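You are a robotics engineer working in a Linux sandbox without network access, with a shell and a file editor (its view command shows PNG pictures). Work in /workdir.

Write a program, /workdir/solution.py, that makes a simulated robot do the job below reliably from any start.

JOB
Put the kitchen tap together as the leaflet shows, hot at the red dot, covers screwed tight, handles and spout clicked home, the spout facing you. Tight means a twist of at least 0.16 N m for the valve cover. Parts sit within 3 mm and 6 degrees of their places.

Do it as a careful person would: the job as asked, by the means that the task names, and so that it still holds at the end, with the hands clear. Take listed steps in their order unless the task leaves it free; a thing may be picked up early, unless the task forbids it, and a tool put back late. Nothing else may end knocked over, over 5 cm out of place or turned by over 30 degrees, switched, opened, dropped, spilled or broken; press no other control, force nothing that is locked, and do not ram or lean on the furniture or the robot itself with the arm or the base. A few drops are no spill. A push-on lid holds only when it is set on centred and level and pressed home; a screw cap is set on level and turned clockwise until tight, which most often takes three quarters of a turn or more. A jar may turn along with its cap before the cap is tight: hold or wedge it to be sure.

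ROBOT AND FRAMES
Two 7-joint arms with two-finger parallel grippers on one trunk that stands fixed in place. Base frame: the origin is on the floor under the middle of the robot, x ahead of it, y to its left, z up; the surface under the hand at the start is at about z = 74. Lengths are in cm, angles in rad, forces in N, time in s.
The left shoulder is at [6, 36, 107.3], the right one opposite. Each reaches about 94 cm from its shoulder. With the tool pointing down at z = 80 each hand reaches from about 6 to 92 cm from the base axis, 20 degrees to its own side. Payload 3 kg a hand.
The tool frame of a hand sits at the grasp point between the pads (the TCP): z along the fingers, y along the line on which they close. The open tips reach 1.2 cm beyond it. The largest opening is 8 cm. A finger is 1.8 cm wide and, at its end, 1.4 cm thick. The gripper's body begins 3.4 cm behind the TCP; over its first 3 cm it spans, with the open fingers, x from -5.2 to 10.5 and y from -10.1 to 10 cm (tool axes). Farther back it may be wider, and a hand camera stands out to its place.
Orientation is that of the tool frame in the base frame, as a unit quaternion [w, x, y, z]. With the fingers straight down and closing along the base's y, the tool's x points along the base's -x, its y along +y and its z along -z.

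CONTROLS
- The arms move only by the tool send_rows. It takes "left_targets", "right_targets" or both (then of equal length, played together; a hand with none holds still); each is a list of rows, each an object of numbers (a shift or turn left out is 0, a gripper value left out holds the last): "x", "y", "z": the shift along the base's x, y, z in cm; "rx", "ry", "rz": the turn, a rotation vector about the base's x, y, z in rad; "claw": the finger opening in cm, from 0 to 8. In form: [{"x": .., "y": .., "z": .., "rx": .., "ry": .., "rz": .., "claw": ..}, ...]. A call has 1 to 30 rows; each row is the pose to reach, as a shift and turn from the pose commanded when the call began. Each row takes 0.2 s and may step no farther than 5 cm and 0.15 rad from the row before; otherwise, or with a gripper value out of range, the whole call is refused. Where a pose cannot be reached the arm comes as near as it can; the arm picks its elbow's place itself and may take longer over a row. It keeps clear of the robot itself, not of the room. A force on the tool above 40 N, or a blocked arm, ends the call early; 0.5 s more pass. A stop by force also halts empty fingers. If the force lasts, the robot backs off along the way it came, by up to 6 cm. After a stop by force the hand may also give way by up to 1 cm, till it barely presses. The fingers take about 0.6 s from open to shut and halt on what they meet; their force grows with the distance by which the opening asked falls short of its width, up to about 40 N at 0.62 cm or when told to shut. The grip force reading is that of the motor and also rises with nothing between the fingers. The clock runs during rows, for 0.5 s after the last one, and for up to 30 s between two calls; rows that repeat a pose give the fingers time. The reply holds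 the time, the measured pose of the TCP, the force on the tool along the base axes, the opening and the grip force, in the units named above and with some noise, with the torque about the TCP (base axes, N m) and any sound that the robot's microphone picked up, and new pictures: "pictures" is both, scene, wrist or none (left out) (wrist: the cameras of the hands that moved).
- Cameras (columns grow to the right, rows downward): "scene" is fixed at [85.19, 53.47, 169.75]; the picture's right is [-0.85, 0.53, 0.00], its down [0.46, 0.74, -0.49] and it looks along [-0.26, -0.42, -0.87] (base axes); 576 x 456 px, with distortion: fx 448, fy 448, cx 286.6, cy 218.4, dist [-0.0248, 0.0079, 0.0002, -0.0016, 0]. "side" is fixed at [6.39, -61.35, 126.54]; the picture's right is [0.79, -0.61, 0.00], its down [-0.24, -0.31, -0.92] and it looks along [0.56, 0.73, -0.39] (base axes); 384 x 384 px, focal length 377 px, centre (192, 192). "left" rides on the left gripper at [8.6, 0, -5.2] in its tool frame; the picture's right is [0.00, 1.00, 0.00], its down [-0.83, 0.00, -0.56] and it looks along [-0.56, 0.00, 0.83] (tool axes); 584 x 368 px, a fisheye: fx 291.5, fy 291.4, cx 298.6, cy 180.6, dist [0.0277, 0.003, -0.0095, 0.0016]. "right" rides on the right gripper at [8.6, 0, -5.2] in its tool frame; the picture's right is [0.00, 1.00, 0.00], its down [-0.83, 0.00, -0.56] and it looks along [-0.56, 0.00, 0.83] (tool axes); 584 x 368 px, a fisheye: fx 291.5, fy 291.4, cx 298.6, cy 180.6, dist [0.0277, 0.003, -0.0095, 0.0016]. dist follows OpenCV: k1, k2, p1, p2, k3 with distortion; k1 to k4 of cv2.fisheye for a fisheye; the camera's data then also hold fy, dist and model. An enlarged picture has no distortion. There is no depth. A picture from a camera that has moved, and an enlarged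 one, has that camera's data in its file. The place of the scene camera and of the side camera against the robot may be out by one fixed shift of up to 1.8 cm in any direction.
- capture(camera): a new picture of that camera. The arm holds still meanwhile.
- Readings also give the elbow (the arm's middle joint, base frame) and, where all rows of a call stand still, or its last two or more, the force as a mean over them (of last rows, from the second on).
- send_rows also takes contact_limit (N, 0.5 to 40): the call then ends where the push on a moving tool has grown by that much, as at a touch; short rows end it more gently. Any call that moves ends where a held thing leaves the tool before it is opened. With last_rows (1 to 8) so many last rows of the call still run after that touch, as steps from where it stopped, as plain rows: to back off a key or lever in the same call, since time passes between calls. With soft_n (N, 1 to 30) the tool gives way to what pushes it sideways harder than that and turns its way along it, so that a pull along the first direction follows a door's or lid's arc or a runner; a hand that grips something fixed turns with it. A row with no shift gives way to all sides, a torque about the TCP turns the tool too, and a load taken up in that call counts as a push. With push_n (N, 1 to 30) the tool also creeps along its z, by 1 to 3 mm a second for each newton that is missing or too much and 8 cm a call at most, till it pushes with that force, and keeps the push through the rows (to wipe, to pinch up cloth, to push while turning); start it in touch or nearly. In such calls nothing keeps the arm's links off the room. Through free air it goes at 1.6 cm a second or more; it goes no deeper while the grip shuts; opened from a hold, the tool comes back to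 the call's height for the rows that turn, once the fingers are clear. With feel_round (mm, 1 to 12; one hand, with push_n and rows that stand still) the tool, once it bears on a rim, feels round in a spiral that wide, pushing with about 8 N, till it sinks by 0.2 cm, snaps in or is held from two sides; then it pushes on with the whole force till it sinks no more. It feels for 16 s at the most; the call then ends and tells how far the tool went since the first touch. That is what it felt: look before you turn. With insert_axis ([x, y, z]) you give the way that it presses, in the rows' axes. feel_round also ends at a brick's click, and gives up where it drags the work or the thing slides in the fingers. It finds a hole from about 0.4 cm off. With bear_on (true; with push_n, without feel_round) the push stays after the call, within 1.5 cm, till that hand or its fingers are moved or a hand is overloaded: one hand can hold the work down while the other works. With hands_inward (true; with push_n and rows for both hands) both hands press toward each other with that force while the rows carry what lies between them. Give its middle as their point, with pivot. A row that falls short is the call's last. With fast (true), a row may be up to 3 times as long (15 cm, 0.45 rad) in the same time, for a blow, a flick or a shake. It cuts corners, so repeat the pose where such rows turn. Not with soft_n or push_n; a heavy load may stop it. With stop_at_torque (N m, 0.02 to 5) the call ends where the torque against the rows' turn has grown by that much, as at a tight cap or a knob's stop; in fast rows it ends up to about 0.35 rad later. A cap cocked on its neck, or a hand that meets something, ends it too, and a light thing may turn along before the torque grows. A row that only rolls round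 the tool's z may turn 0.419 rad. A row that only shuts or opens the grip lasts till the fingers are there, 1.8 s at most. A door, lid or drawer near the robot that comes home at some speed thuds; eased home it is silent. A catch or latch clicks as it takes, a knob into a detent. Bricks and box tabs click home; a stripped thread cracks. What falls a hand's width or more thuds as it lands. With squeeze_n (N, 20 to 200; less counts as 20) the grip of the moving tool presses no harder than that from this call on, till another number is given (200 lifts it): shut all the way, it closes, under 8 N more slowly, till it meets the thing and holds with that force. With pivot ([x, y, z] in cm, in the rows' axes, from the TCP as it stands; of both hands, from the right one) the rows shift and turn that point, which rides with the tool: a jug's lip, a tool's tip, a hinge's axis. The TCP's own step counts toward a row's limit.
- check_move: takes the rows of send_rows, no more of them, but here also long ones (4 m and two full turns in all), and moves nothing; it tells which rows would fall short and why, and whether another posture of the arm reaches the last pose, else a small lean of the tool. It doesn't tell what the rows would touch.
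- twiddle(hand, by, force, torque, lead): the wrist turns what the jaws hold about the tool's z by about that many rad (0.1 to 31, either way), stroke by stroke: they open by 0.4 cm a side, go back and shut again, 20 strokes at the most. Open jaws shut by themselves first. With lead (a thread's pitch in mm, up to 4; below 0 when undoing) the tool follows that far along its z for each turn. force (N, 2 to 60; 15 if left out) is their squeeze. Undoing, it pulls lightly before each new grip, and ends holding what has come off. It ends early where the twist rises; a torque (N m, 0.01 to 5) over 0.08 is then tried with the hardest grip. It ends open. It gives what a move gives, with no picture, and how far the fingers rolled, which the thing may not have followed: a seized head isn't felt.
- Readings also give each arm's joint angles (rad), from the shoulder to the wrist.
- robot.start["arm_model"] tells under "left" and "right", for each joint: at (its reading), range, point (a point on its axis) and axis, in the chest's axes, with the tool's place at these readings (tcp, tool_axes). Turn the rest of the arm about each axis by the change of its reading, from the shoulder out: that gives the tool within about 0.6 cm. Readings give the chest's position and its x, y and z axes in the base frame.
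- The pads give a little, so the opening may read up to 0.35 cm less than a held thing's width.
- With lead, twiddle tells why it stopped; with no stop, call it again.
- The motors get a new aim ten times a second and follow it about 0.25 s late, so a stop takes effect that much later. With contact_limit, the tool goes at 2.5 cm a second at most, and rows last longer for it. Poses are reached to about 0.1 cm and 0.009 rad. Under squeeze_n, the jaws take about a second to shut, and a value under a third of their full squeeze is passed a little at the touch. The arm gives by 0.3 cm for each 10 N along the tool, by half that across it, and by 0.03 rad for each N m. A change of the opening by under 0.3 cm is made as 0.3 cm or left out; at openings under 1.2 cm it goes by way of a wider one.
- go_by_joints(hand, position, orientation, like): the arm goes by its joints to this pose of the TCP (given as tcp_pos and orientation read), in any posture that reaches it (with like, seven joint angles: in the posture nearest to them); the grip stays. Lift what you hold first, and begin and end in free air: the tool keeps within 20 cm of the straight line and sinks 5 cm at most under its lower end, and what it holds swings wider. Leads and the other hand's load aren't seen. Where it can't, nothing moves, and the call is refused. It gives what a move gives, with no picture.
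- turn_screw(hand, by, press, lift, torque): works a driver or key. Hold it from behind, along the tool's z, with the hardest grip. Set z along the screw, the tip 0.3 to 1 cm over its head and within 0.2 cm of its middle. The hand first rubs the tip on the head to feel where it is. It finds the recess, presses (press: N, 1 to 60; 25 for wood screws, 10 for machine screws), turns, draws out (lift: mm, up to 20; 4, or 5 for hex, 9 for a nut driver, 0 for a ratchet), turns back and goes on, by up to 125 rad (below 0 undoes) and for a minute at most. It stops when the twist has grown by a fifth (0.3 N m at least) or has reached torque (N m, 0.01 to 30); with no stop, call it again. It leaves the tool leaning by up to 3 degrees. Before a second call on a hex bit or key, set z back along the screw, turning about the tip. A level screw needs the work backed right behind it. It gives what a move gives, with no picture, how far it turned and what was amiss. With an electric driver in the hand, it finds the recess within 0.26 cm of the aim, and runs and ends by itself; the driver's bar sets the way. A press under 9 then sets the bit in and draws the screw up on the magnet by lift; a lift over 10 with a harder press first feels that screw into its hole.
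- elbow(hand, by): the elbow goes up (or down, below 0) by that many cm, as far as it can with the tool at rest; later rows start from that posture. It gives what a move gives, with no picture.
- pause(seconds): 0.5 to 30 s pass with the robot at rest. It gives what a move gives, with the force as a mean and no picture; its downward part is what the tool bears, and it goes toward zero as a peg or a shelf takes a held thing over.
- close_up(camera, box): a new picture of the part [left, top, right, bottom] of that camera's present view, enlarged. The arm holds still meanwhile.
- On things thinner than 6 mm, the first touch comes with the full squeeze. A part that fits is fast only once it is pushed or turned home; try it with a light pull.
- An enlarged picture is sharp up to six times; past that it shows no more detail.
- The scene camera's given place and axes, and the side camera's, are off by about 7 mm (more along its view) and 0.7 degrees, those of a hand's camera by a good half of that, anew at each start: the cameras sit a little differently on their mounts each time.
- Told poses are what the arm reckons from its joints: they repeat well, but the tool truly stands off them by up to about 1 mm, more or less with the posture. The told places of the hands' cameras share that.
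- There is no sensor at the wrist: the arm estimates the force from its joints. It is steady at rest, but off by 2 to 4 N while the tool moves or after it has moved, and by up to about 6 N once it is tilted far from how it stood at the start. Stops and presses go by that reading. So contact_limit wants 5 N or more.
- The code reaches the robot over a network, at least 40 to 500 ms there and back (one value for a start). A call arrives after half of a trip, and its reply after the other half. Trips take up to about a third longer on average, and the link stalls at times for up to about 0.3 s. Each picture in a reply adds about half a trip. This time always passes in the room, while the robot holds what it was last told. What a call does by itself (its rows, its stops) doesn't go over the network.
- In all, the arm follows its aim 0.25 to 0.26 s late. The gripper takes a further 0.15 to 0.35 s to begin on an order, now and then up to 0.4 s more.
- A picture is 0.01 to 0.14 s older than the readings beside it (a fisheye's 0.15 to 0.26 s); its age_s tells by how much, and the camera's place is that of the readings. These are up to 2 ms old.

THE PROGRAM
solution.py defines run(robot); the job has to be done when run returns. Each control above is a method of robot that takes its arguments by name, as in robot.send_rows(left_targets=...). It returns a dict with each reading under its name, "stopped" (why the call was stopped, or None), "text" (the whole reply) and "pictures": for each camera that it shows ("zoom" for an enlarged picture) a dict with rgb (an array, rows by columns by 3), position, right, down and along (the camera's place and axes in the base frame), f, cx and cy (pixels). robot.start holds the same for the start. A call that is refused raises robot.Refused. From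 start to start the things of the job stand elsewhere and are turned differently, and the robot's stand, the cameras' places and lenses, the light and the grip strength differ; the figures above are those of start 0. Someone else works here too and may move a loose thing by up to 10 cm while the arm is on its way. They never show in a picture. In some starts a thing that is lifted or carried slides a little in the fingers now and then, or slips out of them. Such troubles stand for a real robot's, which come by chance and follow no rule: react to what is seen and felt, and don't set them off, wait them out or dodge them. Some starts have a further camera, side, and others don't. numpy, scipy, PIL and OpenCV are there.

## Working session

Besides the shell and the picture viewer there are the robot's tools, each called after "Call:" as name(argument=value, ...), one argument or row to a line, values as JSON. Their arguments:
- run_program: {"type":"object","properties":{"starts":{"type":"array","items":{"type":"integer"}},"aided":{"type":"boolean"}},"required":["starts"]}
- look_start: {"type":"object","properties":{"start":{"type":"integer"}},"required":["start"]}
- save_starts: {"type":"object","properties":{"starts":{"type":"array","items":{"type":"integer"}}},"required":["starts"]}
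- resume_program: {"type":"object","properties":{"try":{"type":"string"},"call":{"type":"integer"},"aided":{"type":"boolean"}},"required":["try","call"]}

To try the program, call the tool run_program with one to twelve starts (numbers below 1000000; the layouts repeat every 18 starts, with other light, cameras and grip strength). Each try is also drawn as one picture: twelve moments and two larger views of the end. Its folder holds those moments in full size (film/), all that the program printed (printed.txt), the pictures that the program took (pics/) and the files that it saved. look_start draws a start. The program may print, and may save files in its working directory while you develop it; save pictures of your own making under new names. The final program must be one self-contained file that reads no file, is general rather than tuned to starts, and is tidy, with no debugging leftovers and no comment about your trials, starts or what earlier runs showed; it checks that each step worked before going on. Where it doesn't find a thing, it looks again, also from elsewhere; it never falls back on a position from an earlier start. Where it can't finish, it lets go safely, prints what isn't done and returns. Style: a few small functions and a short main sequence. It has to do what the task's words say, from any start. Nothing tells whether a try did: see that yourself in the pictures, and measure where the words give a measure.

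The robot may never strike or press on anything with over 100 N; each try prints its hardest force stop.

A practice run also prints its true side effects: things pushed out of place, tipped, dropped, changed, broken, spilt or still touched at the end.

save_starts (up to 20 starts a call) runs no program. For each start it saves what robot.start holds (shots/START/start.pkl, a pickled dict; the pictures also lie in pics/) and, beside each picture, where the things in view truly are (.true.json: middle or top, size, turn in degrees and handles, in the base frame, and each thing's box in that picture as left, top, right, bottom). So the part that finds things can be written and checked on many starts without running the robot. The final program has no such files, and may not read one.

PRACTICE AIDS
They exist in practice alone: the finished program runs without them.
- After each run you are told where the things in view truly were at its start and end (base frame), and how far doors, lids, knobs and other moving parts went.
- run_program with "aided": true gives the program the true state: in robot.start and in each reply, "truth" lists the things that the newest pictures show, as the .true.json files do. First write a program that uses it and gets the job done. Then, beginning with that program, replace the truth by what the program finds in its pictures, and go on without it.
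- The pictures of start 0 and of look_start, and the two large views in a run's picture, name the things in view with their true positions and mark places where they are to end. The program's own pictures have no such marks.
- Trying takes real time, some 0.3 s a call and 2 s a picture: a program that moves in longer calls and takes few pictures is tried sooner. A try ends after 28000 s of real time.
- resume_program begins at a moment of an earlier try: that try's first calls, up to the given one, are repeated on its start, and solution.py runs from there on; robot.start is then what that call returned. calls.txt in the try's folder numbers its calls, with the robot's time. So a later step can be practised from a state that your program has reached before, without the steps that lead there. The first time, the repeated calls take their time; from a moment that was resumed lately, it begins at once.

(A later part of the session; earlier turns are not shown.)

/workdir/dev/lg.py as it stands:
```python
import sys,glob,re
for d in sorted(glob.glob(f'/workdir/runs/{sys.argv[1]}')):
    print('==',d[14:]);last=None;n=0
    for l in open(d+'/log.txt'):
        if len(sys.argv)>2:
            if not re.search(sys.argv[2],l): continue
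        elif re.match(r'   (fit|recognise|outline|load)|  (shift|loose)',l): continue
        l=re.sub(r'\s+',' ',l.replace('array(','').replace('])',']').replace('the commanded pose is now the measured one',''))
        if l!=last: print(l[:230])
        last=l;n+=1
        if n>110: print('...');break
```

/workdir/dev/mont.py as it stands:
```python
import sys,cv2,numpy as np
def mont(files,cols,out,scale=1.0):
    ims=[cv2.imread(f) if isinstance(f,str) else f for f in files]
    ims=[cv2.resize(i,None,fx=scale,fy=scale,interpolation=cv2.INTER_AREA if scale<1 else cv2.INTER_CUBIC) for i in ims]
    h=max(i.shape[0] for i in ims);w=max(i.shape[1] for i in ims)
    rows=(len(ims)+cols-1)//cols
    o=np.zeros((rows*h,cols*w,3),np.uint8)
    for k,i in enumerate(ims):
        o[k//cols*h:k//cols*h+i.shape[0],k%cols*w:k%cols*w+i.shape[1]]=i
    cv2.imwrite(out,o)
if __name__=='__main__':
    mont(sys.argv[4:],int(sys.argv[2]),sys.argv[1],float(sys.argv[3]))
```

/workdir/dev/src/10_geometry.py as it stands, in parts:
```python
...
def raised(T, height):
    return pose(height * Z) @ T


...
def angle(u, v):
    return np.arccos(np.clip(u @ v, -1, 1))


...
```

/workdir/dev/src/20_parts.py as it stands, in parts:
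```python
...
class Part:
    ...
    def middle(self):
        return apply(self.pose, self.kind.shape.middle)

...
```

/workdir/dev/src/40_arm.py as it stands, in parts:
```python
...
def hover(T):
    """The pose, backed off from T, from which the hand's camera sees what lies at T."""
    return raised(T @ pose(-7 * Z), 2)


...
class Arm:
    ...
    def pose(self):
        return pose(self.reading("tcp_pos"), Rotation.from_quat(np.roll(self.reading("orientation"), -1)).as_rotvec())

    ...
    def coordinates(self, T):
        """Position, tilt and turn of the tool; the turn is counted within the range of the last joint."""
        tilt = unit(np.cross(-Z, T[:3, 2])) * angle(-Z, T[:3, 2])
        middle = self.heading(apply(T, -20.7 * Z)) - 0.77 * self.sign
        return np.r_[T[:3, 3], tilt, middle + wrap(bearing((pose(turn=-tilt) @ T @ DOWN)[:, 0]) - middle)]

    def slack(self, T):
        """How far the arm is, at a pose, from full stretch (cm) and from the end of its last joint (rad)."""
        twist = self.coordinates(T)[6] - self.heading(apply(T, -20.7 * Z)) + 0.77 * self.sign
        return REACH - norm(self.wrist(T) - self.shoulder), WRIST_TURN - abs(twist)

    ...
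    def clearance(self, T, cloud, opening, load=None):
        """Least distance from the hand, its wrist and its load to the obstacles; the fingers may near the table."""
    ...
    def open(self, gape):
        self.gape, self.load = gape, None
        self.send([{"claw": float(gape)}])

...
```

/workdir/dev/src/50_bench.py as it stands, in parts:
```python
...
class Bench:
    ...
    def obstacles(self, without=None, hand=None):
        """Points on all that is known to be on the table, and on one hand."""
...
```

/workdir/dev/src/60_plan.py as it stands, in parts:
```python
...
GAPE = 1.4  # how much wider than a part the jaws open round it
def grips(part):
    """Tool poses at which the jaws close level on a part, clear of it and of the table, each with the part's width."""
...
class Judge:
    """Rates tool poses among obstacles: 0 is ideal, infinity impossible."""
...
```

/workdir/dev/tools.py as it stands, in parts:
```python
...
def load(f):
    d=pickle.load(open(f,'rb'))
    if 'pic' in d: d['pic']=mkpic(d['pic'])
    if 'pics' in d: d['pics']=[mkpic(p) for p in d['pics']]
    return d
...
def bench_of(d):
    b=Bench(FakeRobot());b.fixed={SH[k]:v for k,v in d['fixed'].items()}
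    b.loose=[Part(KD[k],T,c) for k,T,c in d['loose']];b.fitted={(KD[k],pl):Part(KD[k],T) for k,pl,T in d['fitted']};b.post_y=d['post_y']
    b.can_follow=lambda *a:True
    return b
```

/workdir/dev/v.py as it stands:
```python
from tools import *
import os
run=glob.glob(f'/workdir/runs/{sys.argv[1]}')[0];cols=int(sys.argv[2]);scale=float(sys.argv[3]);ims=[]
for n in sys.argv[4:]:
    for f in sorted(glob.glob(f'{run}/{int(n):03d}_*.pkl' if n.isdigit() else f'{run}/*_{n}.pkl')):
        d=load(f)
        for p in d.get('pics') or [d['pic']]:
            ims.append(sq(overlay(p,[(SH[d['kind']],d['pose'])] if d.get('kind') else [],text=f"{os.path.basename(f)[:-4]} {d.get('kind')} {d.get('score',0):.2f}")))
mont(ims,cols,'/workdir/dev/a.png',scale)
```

```bash
cd /workdir/dev; python3 lg.py '018_start5' | cut -c1-200 | tail -50; python3 lg.py '018_start4' | cut -c1-200 | tail -40
```

```text
PLAN #170 valve cold [66.5 14.8 74.9 85.4] ('left', 2.6, [65.7, 17.9, 75.8, -0.7, -0.2, 1.8], [74.2, -7.9, 85.7, -0.7, -0.4, -1. ], 0) cpu 0.3 
 push 8 left 0.41 off [ 0.03 -0.05] F [-1.2, -1.3, -1.3] True 
 seen valve True (0.01, 0) 
PLAN #191 cover [68.3 35.3 74. 0. ] ('left', 3.8, [68.3, 35.3, 76. , -0. , -0. , -0.7], [74.5, 6.5, 85.8, -0. , -0. , -1.3], 0) cpu 3.4 
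Trying again: practice drop of cover. 
PLAN #209 cover [ 68.2 45. 76.6 180. ] ('left', 3.8, [68.2, 44.9, 75.6, 0.4, 0. , 1.6], [51. , 5.7, 76.7, 1. , -0. , -1.6], 95) cpu 22.4 
 LOAD True 3.67 [ 0.1 -0.15 0.1 ] [ 0. 0.05 -0.01] true-fit ([-0.11, 0.16, -0.03], 95, 92) 
 push 6 left -0.2 off [0.03 0.06] F [1.5, -0.3, -0.6] False 
PLAN #229 cover [91.4 26.7 74. 0. ] ('left', 3.8, [91.3, 26.7, 76. , -0.1, -0.4, -0.1], [74.4, 6.6, 85.8, -0.4, -0.2, -1. ], 0) cpu 1.4 
 push 8 left 0.59 off [0.09 0.03] F [0.2, -0.4, -1.1] True 
 seen cover False (0.49, 0) 
 touch screw_tight left [74.5 6.5 86.2 -0. -0. 0. -1.2] 
 # 254 twiddle 557.0 fingers rolled: 18.5 
 # 255 twiddle 580.9 fingers rolled: 0.367 STOP the twist at the wrist rose to the torque asked for 
 seen cover True (-0.0, 0) 
SURVEY 1 
PLAN #278 cover [50.4 4.1 75.9 90. ] ('right', 3.8, [50.2, 6. , 76.1, -0.8, -0.1, 1.7], [74.4, -8.7, 85.7, 0.7, -0.4, 1. ], 0) cpu 2.8 
Trying again: practice drop of cover. 
PLAN #295 cover [50.8 5.2 74. 0. ] ('right', 3.8, [50.8, 5.2, 76. , 0. , -0. , 1.5], [74.5, -8.5, 85.8, 0. , -0. , 1. ], 0) cpu 8.0 
 LOAD True 3.75 [ 0.07 0.08 -0.1 ] [-0. -0. 0.01] true-fit ([-0.06, 0.01, 0.07], 1, 0) 
 push 8 left 0.9 off [0.05 0.03] F [-0.6, 0.1, 1.5] True 
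 seen cover False (0.52, 0) 
 touch screw_tight right [74.5 -8.5 86.2 0. -0. 0. 1.2] 
 # 320 twiddle 763.2 fingers rolled: 18.675 
 # 321 twiddle 787.4 fingers rolled: 0.209 STOP the twist at the wrist rose to the torque asked for 
 seen cover True (0.09, 0) 
PLAN #327 handle hot [ 59.5 -19.7 74. 0. ] ('left', 2.7, [ 59.5, -19.7, 76.4, -0.1, -0.1, -0.8], [74.5, 6.5, 89.4, -0.1, -0.1, -0.8], 0) cpu 1.1 
 # 338 send_ro 817.9 heard: thud 
Trying again: practice drop of handle. 
PLAN #348 handle [ 60.2 -9.8 77.2 180. ] ('right', 2.7, [60.2, -9.8, 75.5, 0.1, 0.1, 2.6], [45. , 5.9, 76.9, -1. , -0.3, 1.8], 110) cpu 6.1 
 push 6 left -0.24 off [0. 0.03] F [0.0, 1.4, 0.4] False 
PLAN #369 handle [ 45.7 3.4 77.2 180. ] ('left', 2.7, [45.8, 3.5, 75.6, -0.1, 0.4, -2.9], [45. , 6. , 77. , 1. , -0. , -1.6], 95) cpu 8.6 
 LOAD True 2.85 [-0.16 0.03 0.14] [ 0.01 -0.01 -0.02] true-fit ([ 0.03, 0.03, -0.14], 101, 96) 
 push 6 left -0.17 off [ 0.01 -0.01] F [2.5, 0.0, 0.5] False 
PLAN #389 handle hot [43.5 6.1 74.9 61. ] ('left', 2.7, [45.2, 4.9, 76.2, 0.3, 0.4, -0.6], [74.4, 6.6, 89.4, -0.4, -0.4, -0.8], 0) cpu 1.2 
Trying again: the left arm did not get there (stopped in row 7 (left hand): the force on the tool changed by as much as was asked; the commanded pose now lies on the row's line, as far along as the to
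PLAN #401 handle hot [43.5 6.1 74.9 61. ] ('left', 2.7, [45.2, 4.9, 76.2, 0.3, 0.4, -3.8], [74.4, 6.4, 89.4, 0.4, -0.4, -2.4], 0) cpu 1.2 
Trying again: the left arm did not get there (stopped in row 6 (left hand): the force on the tool changed by as much as was asked; the commanded pose now lies on the row's line, as far along as the to
PLAN #415 handle hot [44.5 6.5 74.9 61. ] ('left', 2.7, [45.9, 5. , 76.2, 0.4, 0.4, -0.8], [74.4, 6.6, 89.4, -0.4, -0.4, -0.8], 0) cpu 1.3 
Trying again: the left arm did not get there (stopped in row 7 (left hand): the force on the tool changed by as much as was asked; the commanded pose now lies on the row's line, as far along as the to
PLAN #427 handle hot [44.7 6.8 74.9 61. ] ('left', 2.7, [46. , 5.3, 76.2, 0.4, 0.4, -0.9], [74.4, 6.6, 89.4, -0.4, -0.4, -0.8], 0) cpu 0.9 
Trying again: the left arm did not get there (stopped in row 6 (left hand): the force on the tool changed by as much as was asked; the commanded pose now lies on the row's line, as far along as the to
PLAN #439 handle hot [44.7 6.8 74.9 61. ] ('left', 2.7, [46. , 5.3, 76.2, 0.2, 0.2, -0.9], [74.4, 6.6, 89.4, -0.6, -0.6, -0.8], 0) cpu 0.8 
Trying again: the left arm did not get there (stopped in row 6 (left hand): the force on the tool changed by as much as was asked; the commanded pose now lies on the row's line, as far along as the to
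PLAN #452 handle hot [44.7 6.8 74.9 61. ] ('right', 2.7, [46. , 5.3, 76.2, 0.3, 0.3, 2.3], [74.4, 6.6, 89.4, -0.4, -0.4, 2.4], 0) cpu 1.4 
Trying again: the right arm did not get there (stopped in row 6 (right hand): the force on the tool changed by as much as was asked; the commanded pose now lies on the row's line, as far along as the 
PLAN #465 handle hot [44.8 7. 74.9 61. ] ('left', 2.7, [46.2, 5.5, 76.2, 0.4, 0.4, -0.8], [74.4, 6.6, 89.4, -0.4, -0.4, -0.8], 0) cpu 1.3 
Trying again: the left arm did not get there (stopped in row 7 (left hand): the force on the tool changed by as much as was asked; the commanded pose now lies on the row's line, as far along as the to
Stopped: a step failed again and again. Not done: hot handle, cold handle, middle bush, middle spout 
cpu 146 
== 018_start4
SURVEY 0 
PLAN #73 valve hot [ 86.2 -15.3 74. 0. ] ('right', 2.2, [ 86. , -15.3, 77.5, 0.1, -0.2, 0.3], [74.5, 1.3, 85.9, 0.3, 0. , 1.6], 0) cpu 0.7 
 # 83 send_ro 142.5 heard: thud 
Trying again: practice drop of valve. 
PLAN #89 valve hot [ 87.4 -11. 74.9 85.4] None cpu 6.7 
PLAN #90 valve hot [ 87.4 -11. 74.9 85.4] ('right', 2.2, [ 78.9, -35.4, 75.4, 0. , 0. , 1.6], [36.8, 14.1, 75.4, 0. , 0. , 1.8], 90) cpu 2.0 
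 # 100 send_ro 177.0 heard: thud 
Trying again: practice drop of spout. 
PLAN #106 valve hot [ 87.4 -11. 74.9 85.4] None cpu 7.6 
PLAN #106 valve hot [ 87.4 -11. 74.9 85.4] None cpu 0.5 
Trying again: no way is found to bring the valve to its place. 
SURVEY 1 
PLAN #129 valve hot [ 87.6 -11.2 74.9 85.4] None cpu 7.8 
PLAN #129 valve hot [ 87.6 -11.2 74.9 85.4] None cpu 0.5 
Trying again: no way is found to bring the valve to its place. 
SURVEY 1 
PLAN #152 valve hot [ 87.6 -11.2 74.9 85.4] None cpu 10.2 
PLAN #152 valve hot [ 87.6 -11.2 74.9 85.4] None cpu 0.5 
Trying again: no way is found to bring the valve to its place. 
SURVEY 1 
PLAN #175 valve hot [ 87.6 -11.2 74.9 85.4] None cpu 9.3 
PLAN #175 valve hot [ 87.6 -11.2 74.9 85.4] None cpu 0.6 
Trying again: no way is found to bring the valve to its place. 
SURVEY 1 
PLAN #198 valve hot [ 87.6 -11.1 74.9 85.4] None cpu 9.1 
PLAN #198 valve hot [ 87.6 -11.1 74.9 85.4] None cpu 0.6 
Trying again: no way is found to bring the valve to its place. 
SURVEY 1 
PLAN #221 valve hot [ 87.5 -11.2 74.9 85.4] None cpu 10.0 
PLAN #221 valve hot [ 87.5 -11.2 74.9 85.4] None cpu 0.7 
Trying again: no way is found to bring the valve to its place. 
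Stopped: a step failed again and again. Not done: hot valve, cold valve, hot cover, cold cover, hot handle, cold handle, middle bush, middle spout 
cpu 113 
```

```bash
cd /workdir/dev; cat tools.py; grep -n "handle" ../runs/018_start8/log.txt | cut -c1-150 | sed -n 1,40p
```

```text
import sys,glob,json,pickle,cv2,numpy as np
sys.path.insert(0,'/workdir/dev')
from mont import mont
np.set_printoptions(precision=3,suppress=True,linewidth=160)
def source(): return ''.join(open(f).read() for f in sorted(glob.glob('/workdir/dev/src/*.py')))
import types
S=types.ModuleType('S');sys.modules['S']=S
for f in sorted(glob.glob('/workdir/dev/src/*.py')): exec(compile(open(f).read(),f,'exec'),S.__dict__)
globals().update({k:v for k,v in S.__dict__.items() if not k.startswith('__')})
def overlay(pic,items,scale=1,text=None):
    im=cv2.resize(pic.rgb[...,::-1].copy(),None,fx=scale,fy=scale,interpolation=cv2.INTER_CUBIC)
    for shape,T in items:
        for u,v in (pic.project(apply(T,shape.outline(T,pic.eye)[0]))+.5)*scale-.5:
            if abs(u)<5000 and abs(v)<5000: cv2.circle(im,(int(u*16),int(v*16)),14,(0,255,0),-1,cv2.LINE_AA,4)
    if text: cv2.putText(im,text,(5,22),0,.7,(0,255,255),2)
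    return im
def loadpic(path):
    d=json.load(open(path.replace('.png','.json')));d={k:(np.array(v) if isinstance(v,list) else v) for k,v in d.items()}
    d['rgb']=cv2.imread(path)[...,::-1].copy();return d
def mkpic(d):
    p=Picture.__new__(Picture);p.__dict__.update(d);p.smooth=cv2.GaussianBlur(p.rgb.astype(np.float32),(0,0),1.0);p.fields={};return p
def load(f):
    d=pickle.load(open(f,'rb'))
    if 'pic' in d: d['pic']=mkpic(d['pic'])
    if 'pics' in d: d['pics']=[mkpic(p) for p in d['pics']]
    return d
SH={k.name:k.shape for k in KINDS};SH.update({k:v for k,v in S.__dict__.items() if isinstance(v,Shape)})
KD={k.name:k for k in KINDS}
def sq(im,n=584):
    s=n/max(im.shape[:2]);im=cv2.resize(im,None,fx=s,fy=s);o=np.zeros((n,n,3),np.uint8);o[:im.shape[0],:im.shape[1]]=im[:n,:n];return o

class FakeRobot:
    Refused=RuntimeError
    start=pickle.load(open('/workdir/shots/0/start.pkl','rb'))
def bench_of(d):
    b=Bench(FakeRobot());b.fixed={SH[k]:v for k,v in d['fixed'].items()}
    b.loose=[Part(KD[k],T,c) for k,T,c in d['loose']];b.fitted={(KD[k],pl):Part(KD[k],T) for k,pl,T in d['fitted']};b.post_y=d['post_y']
    b.can_follow=lambda *a:True
    return b
13:   recognise 7 0.88 handle hot [ 53.08 -19.64  74.     0.    43.32] cpu 1.5
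15:   recognise 9 0.96 handle cold [ 56.27 -31.23  74.     0.     5.39] cpu 1.5
17:  loose [('bush', '', 43.1, -8.0), ('cover', '', 67.9, 42.5), ('valve', 'hot', 46.2, 27.9), ('valve', 'cold', 54.5, -3.3), ('handle', 'hot', 53.1, 
65:   recognise 45 0.05 handle  [ 66.92  52.05  74.94  61.02 111.33] cpu 2.2
104:  loose [('bush', '', 43.1, -8.0), ('handle', 'hot', 53.1, -19.6), ('handle', 'cold', 56.3, -31.2), ('spout', '', 74.0, -27.4), ('cover', '', 82.7
141:PLAN #335 handle hot [ 53.1 -19.6  74.    0. ] ('left', 2.7, array([ 53.1, -19.6,  76.4,  -0. ,   0. ,  -1.6]), array([64.4,  6.6, 89.4, -0. , -0.
142:   fit 97 check_place handle 0.73 [ 52.7  -19.52  74.     0.    43.21]
143:   fit 98 check_place handle 0.69 [ 52.73 -19.45  74.     0.    43.24]
145:Trying again: practice drop of handle.
146:   recognise 99 0.91 handle hot [ 53.15 -11.53  74.94  61.02 108.06] cpu 2.2
147:PLAN #352 handle hot [ 53.2 -11.5  74.9  61. ] ('left', 2.7, array([ 55.1, -11.8,  76.2,   0. ,   0.1,  -0.1]), array([64.4,  6.7, 89.3, -0.7, -0.
148:   fit 101 check_place handle 0.54 [ 53.17 -11.47  74.94  61.02 108.19]
149:   fit 102 check_place handle 0.57 [ 53.17 -11.49  74.94  61.02 108.51]
151:PLAN #365 handle hot [ 53.2 -11.5  74.9  61. ] ('right', 2.7, array([ 55.1, -11.7,  76.2,   0. ,   0.1,   3. ]), array([64.4,  6.7, 89.3, -0.7, -0
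152:   fit 104 check_place handle 0.71 [ 53.26 -11.51  74.94  61.02 107.72]
153:   fit 105 check_place handle 0.71 [ 53.24 -11.52  74.94  61.02 107.68]
155:PLAN #380 handle hot [ 53.2 -11.5  74.9  61. ] ('left', 2.7, array([ 55.2, -11.8,  76.2,   0. ,   0.1,  -0.1]), array([64.4,  6.7, 89.3, -0.7, -0.
156:   fit 107 check_place handle 0.58 [ 53.27 -11.38  74.94  61.02 106.27]
157:   fit 108 check_place handle 0.61 [ 53.28 -11.35  74.94  61.02 106.59]
159:PLAN #394 handle hot [ 53.3 -11.4  74.9  61. ] ('right', 2.7, array([ 55.2, -11.7,  76.2,   0. ,   0.1,   3. ]), array([64.4,  6.7, 89.3, -0.7, -0
160:   fit 110 check_place handle 0.69 [ 53.36 -11.43  74.94  61.02 105.91]
161:   fit 111 check_place handle 0.7 [ 53.35 -11.44  74.94  61.02 106.06]
163:PLAN #409 handle hot [ 53.4 -11.4  74.9  61. ] ('left', 2.7, array([ 55.3, -11.8,  76.2,  -0. ,  -0.2,  -0.2]), array([64.3,  6.7, 89.3, -0.9, -0.
164:   fit 113 check_place handle 0.67 [ 53.34 -11.31  74.94  61.02 105.49]
165:   fit 114 check_place handle 0.63 [ 53.35 -11.31  74.94  61.02 105.68]
166:   fit 115 check_load handle 0.09 [59.74 11.27 91.5   2.19 91.11]
167:   fit 116 check_load handle 0.26 [59.99 11.05 91.97  4.07 90.98]
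169:Trying again: the handle in the jaws is not as it should be.
174:Stopped: a step failed again and again. Not done: hot handle, cold handle, middle bush, middle spout
181:   fit 117 check_load handle 0.17 [46.91 16.71 78.77  2.8   0.88]
182:   fit 118 check_load handle 0.18 [48.3  17.63 79.2  35.73 -5.46]
188:   fit 119 check_load handle 0.19 [46.93 16.68 78.75  3.16  0.54]
189:   fit 120 check_load handle 0.29 [47.97 17.6  79.18 35.28 -6.79]
193:   fit 121 check_load handle 0.25 [42.06 17.98 82.17 60.94 25.05]
194:   fit 122 check_load handle 0.2 [41.92 17.65 81.94 54.96 29.29]
197:   recognise 123 0.84 handle hot [43.22 12.71 74.94 61.02  5.76] cpu 2.4
```

```bash
cd /workdir/dev; python3 v.py '018_start8' 4 0.6 101 102 104 105 114 115 116 118
```

```text
(no output)
```

View /workdir/dev/a.png

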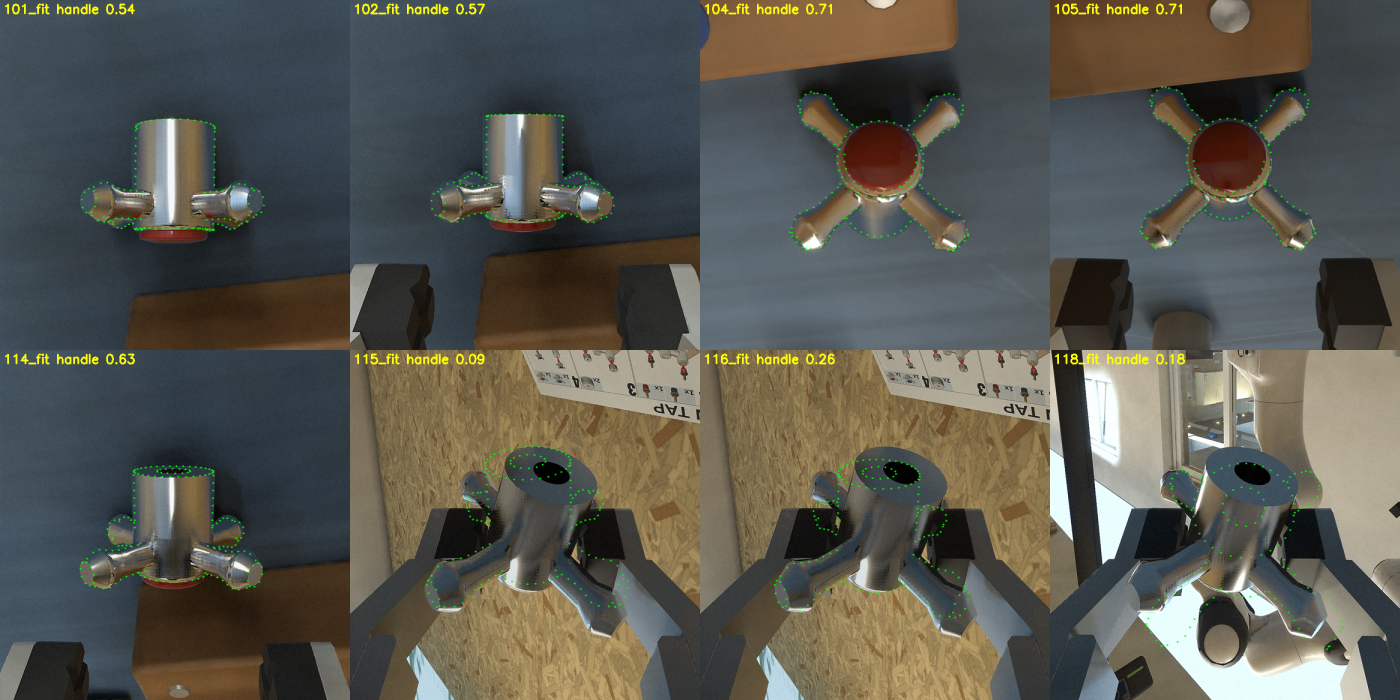

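```bash
cd /workdir/dev; grep -n -A12 "PLAN #209" ../runs/018_start5/log.txt | cut -c1-150; grep -n -A14 "PLAN #230" ../runs/018_start8/log.txt | cut -c1-150; cat t8.py; ls ../runs/018_start4/*noplan* | head -3
```

```text
79:PLAN #209 cover  [ 68.2  45.   76.6 180. ] ('left', 3.8, array([68.2, 44.9, 75.6,  0.4,  0. ,  1.6]), array([51. ,  5.7, 76.7,  1. , -0. , -1.6]), 
80-   fit 56 check_place cover 1.03 [ 68.14  44.91  76.6  180.     2.1 ]
81-   fit 57 check_place cover 1.09 [ 68.11  44.97  76.6  180.    -0.6 ]
82-   fit 58 check_load cover 0.79 [  51.08   -1.3    82.29   95.19 -179.74]
83-   fit 59 check_load cover 0.91 [  50.95   -1.21   82.21   92.16 -179.5 ]
84-  LOAD True 3.67 [ 0.1  -0.15  0.1 ] [ 0.    0.05 -0.01] true-fit (array([-0.11,  0.16, -0.03]), 95, 92)
85-  push 6 left -0.2 off [0.03 0.06] F [1.5, -0.3, -0.6] False
86-   recognise 60 0.45 cover  [  51.37    4.29   75.87   90.   -175.48] cpu 2.1
87-PLAN #229 cover  [91.4 26.7 74.   0. ] ('left', 3.8, array([91.3, 26.7, 76. , -0.1, -0.4, -0.1]), array([74.4,  6.6, 85.8, -0.4, -0.2, -1. ]), 0) c
88-   recognise 62 0.07 handle  [ 85.26  38.03  74.94  61.02 153.45] cpu 2.4
89-   fit 63 check_place cover 1.0 [91.43 26.72 74.    0.   -5.58]
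90-   fit 64 check_place cover 1.07 [91.41 26.75 74.    0.    0.91]
91-   fit 65 check_load cover 0.46 [ 73.06   9.08  92.24   0.34 -59.25]
98:PLAN #230 cover  [79.  17.3 74.   0. ] ('left', 3.8, array([78.9, 17.3, 76. , -0.1, -0.1, -0.9]), array([64.6, -8.4, 85.8, -0.1, -0. , -1.3]), 0) c
99-   fit 68 check_place cover 1.01 [ 78.97  17.23  74.     0.   -12.19]
100-   fit 69 check_place cover 1.06 [ 78.94  17.24  74.     0.   -15.68]
101-Trying again: practice drop of cover.
102-SURVEY 1
103-   recognise 70 0.66 cover  [ 82.7   16.94  76.6  180.     4.21] cpu 2.6
104-  loose [('bush', '', 43.1, -8.0), ('handle', 'hot', 53.1, -19.6), ('handle', 'cold', 56.3, -31.2), ('spout', '', 74.0, -27.4), ('cover', '', 82.7
105-PLAN #265 cover  [ 82.7  16.9  76.6 180. ] ('left', 3.8, array([82.7, 17. , 75.5, -0.1, -0.2, -0.5]), array([42. , 12.1, 75.5, -0.2, -0. , -1.3]),
106-   fit 73 check_place cover 0.97 [ 82.86  16.67  76.6  180.    -2.43]
107-   fit 74 check_place cover 0.9 [ 82.83  16.71  76.6  180.    11.77]
108-   fit 75 check_load cover 0.91 [ 41.71  13.22  85.54 179.89 -45.59]
109-   fit 76 check_load cover 0.91 [ 41.71  13.22  85.54 179.91 -44.75]
110-   load True 3.79 [0.02 0.04 0.  ] [-0.   -0.    0.02] true-fit (array([-0.1 , -0.03,  0.05]), 180, 180)
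111-  push 6 left 0.03 off [ 0.08 -0.03] F [-0.8, 1.2, 3.0] False
112-   recognise 77 1.03 cover  [ 42.13  12.    76.6  180.    -3.3 ] cpu 2.3
from tools import *
d=pickle.load(open(sorted(glob.glob('/workdir/runs/017_start4/*_noplan.pkl'))[0],'rb'));b=bench_of(d)
p=[q for q in b.loose if np.allclose(q.pose,d['part'][1])][0];j=Judge(b.obstacles(without=p));arm=b.arms[1]
for T,w in grips(p):
    c=arm.coordinates(T)
    if arm.slack(T)[0]>0 and angle(T[:3,2],-Z)<.6: print(c[3:].round(1),np.round(arm.slack(T),1),np.round(arm.slack(raised(T,4.5)),1),[round(float(arm.clearance(P,j.cloud,w+GAPE)),1) for P in (T,raised(T,3),hover(T))],round(j(arm,T,w+GAPE),1))
../runs/018_start4/016_noplan.pkl
../runs/018_start4/021_noplan.pkl
../runs/018_start4/022_noplan.pkl
```

```bash
cd /workdir/dev; python3 v.py '018_start5' 2 0.7 60 62; cp a.png b.png; python3 - <<'E'
from tools import *
d=pickle.load(open('/workdir/runs/018_start4/021_noplan.pkl','rb'));b=bench_of(d)
print({k:v[:3,3].round(1) for k,v in d['fixed'].items()},[(p.kind.name,p.middle.round(1)) for p in b.loose])
p=[q for q in b.loose if np.allclose(q.pose,d['part'][1])][0];j=Judge(b.obstacles(without=p));print(p.pose.round(2))
for arm in b.arms:
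  for T,w in grips(p):
    c=arm.coordinates(T)
    if arm.slack(T)[0]>-3 and round(angle(T[:3,2],-Z)/.0873)%2==0: print(arm.side,w,c[3:].round(1),np.round(arm.slack(T),1),np.round(arm.slack(raised(T,4.5)),1),[round(float(arm.clearance(P,j.cloud,w+GAPE)),1) for P in (T,raised(T,3),hover(T))],round(j(arm,T,w+GAPE),1))
E
```

```text
{'TAP': array([74.5, -5.9, 74. ]), 'RACK': array([77.4, 15. , 74. ]), 'LEAFLET': array([95.4, -5.4, 74. ])} [('bush', array([55.6, -6.2, 75.4])), ('handle', array([ 56.2, -19.7,  75.6])), ('cover', array([71.7, 23.6, 75.3])), ('cover', array([81.2, 25.5, 75.3])), ('valve', array([84.7, -4.2, 77. ])), ('handle', array([ 51. , -38. ,  75.6])), ('valve', array([ 87. , -14. ,  75.2])), ('spout', array([ 82.2, -31.8,  75.2]))]
[[  0.86  -0.48  -0.15  87.45]
 [ -0.09   0.14  -0.99 -11.04]
 [  0.5    0.86   0.08  74.93]
 [  0.     0.     0.     1.  ]]
right 2.6 [ 0.2 -0.   0.  -1.7] [-2.8  0.1] [-2.2  0.1] [0.4, 0.4, 3.7] inf
right 2.6 [ 0.4 -0.1  0.  -1.7] [-1.9  0.2] [-1.2  0.2] [0.1, 0.4, 3.6] inf
right 2.6 [ 0.5 -0.1  0.  -1.7] [-1.3  0.2] [-0.5  0.2] [0.0, 0.4, 3.8] inf
right 2.6 [ 0.7 -0.1  0.  -1.7] [-1.   0.3] [-0.2  0.3] [0.0, 0.4, 4.1] inf
right 2.6 [ 0.9 -0.1  0.  -1.7] [-1.1  0.3] [-0.1  0.3] [0.0, 0.5, 3.8] inf
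right 2.6 [ 0.9 -0.1  0.   1.4] [-1.1  2.3] [-0.1  2.3] [-3.9, -0.9, 1.7] inf
right 2.6 [ 0.7 -0.1  0.   1.4] [-1.   2.3] [-0.2  2.3] [-1.9, 0.4, 3.7] inf
right 2.6 [ 0.5 -0.1  0.   1.4] [-1.3  2.4] [-0.5  2.4] [0.0, 0.4, 3.8] inf
right 2.6 [ 0.4 -0.1  0.   1.4] [-1.9  2.4] [-1.2  2.4] [0.1, 0.4, 3.6] inf
right 2.6 [ 0.2 -0.   0.   1.4] [-2.8  2.4] [-2.2  2.4] [0.4, 0.4, 3.7] inf
```

View /workdir/dev/b.png

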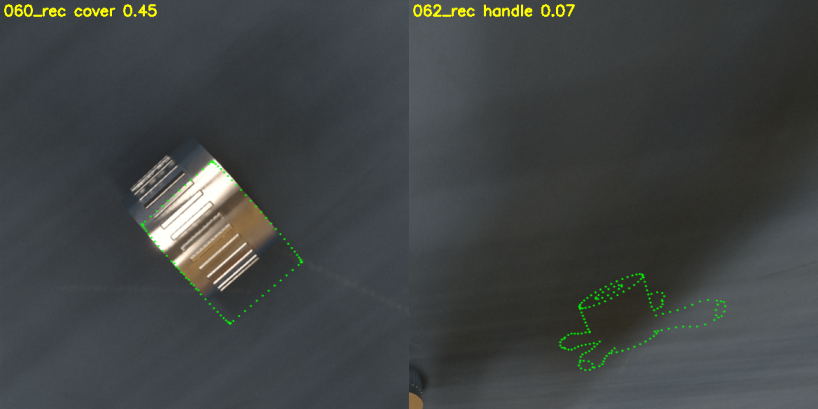

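```bash
cd /workdir/dev; ls ../shots | tr '\n' ' '; ls ../shots/3 ../shots/3/pics; python3 - <<'E'
import json,glob
for f in glob.glob('/workdir/shots/3/**/*scene.true.json',recursive=True):
    d=json.load(open(f))
    for t in (d if isinstance(d,list) else d.get('things',d)): print(str(t)[:230])
E
cat ed.py
```

```text
0 1 10 11 12 13 14 15 16 17 2 3 4 5 6 7 8 9 ../shots/3:
pics
start.pkl

../shots/3/pics:
000_left.json
000_left.png
000_left.true.json
000_right.json
000_right.png
000_right.true.json
000_scene.json
000_scene.png
000_scene.true.json
000_side.json
000_side.png
000_side.true.json
{'name': 'hot tap valve', 'centre': [54.3, 22.9, 77.0], 'size': [2.6, 2.3, 6.1], 'yaw': -173.0, 'tilt': 0, 'foot_top_z': [74.0, 80.1], 'box': [327, 133, 338, 153]}
{'name': 'cold tap valve', 'centre': [85.6, 39.5, 77.0], 'size': [2.6, 2.3, 6.1], 'yaw': -60.0, 'tilt': 0, 'foot_top_z': [74.0, 80.1], 'box': [465, 127, 475, 139]}
{'name': 'spout bush', 'centre': [76.8, 1.1, 75.4], 'size': [3.4, 3.4, 2.9], 'yaw': 126.0, 'tilt': 0, 'foot_top_z': [74.0, 76.9], 'box': [381, 228, 397, 246]}
{'name': 'valve cover', 'centre': [66.8, 37.0, 75.3], 'size': [3.8, 3.8, 2.6], 'yaw': 18.0, 'tilt': 0, 'foot_top_z': [74.0, 76.6], 'box': [388, 118, 405, 135]}
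{'name': 'hot tap handle', 'centre': [58.1, -15.2, 75.6], 'size': [5.8, 5.8, 3.2], 'yaw': 84.0, 'tilt': 0, 'foot_top_z': [74.0, 77.2], 'box': [270, 252, 294, 273]}
{'name': 'valve cover', 'centre': [52.8, 32.0, 75.3], 'size': [3.8, 3.8, 2.6], 'yaw': -119.0, 'tilt': 0, 'foot_top_z': [74.0, 76.6], 'box': [332, 115, 348, 132]}
{'name': 'cold tap handle', 'centre': [41.5, -7.8, 75.6], 'size': [5.8, 5.8, 3.2], 'yaw': -30.0, 'tilt': 0, 'foot_top_z': [74.0, 77.2], 'box': [219, 205, 242, 224]}
{'name': 'tap spout', 'centre': [77.1, -25.2, 75.2], 'size': [2.5, 14.5, 20.1], 'yaw': -118.0, 'tilt': 91, 'foot_top_z': [73.8, 76.6], 'box': [308, 285, 383, 381]}
{'name': 'tap leaflet', 'centre': [93.0, 14.5, 87.3], 'size': [42.0, 19.3, 26.5], 'yaw': -86.0, 'tilt': 0, 'foot_top_z': [74.0, 100.5], 'box': [412, 82, 543, 309]}
def sub(f,a,b):
    import glob
    p=glob.glob(f'/workdir/dev/src/{f}*.py')[0]
    s=open(p).read();assert s.count(a)==1,(f,a,s.count(a));open(p,'w').write(s.replace(a,b))
def between(f,a,b,new):
    import glob
    p=glob.glob(f'/workdir/dev/src/{f}*.py')[0]
    s=open(p).read();assert s.count(a)==1,(f,a,s.count(a));i=s.index(a);j=s.index(b,i) if b else len(s)
    open(p,'w').write(s[:i]+new+s[j:])
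```

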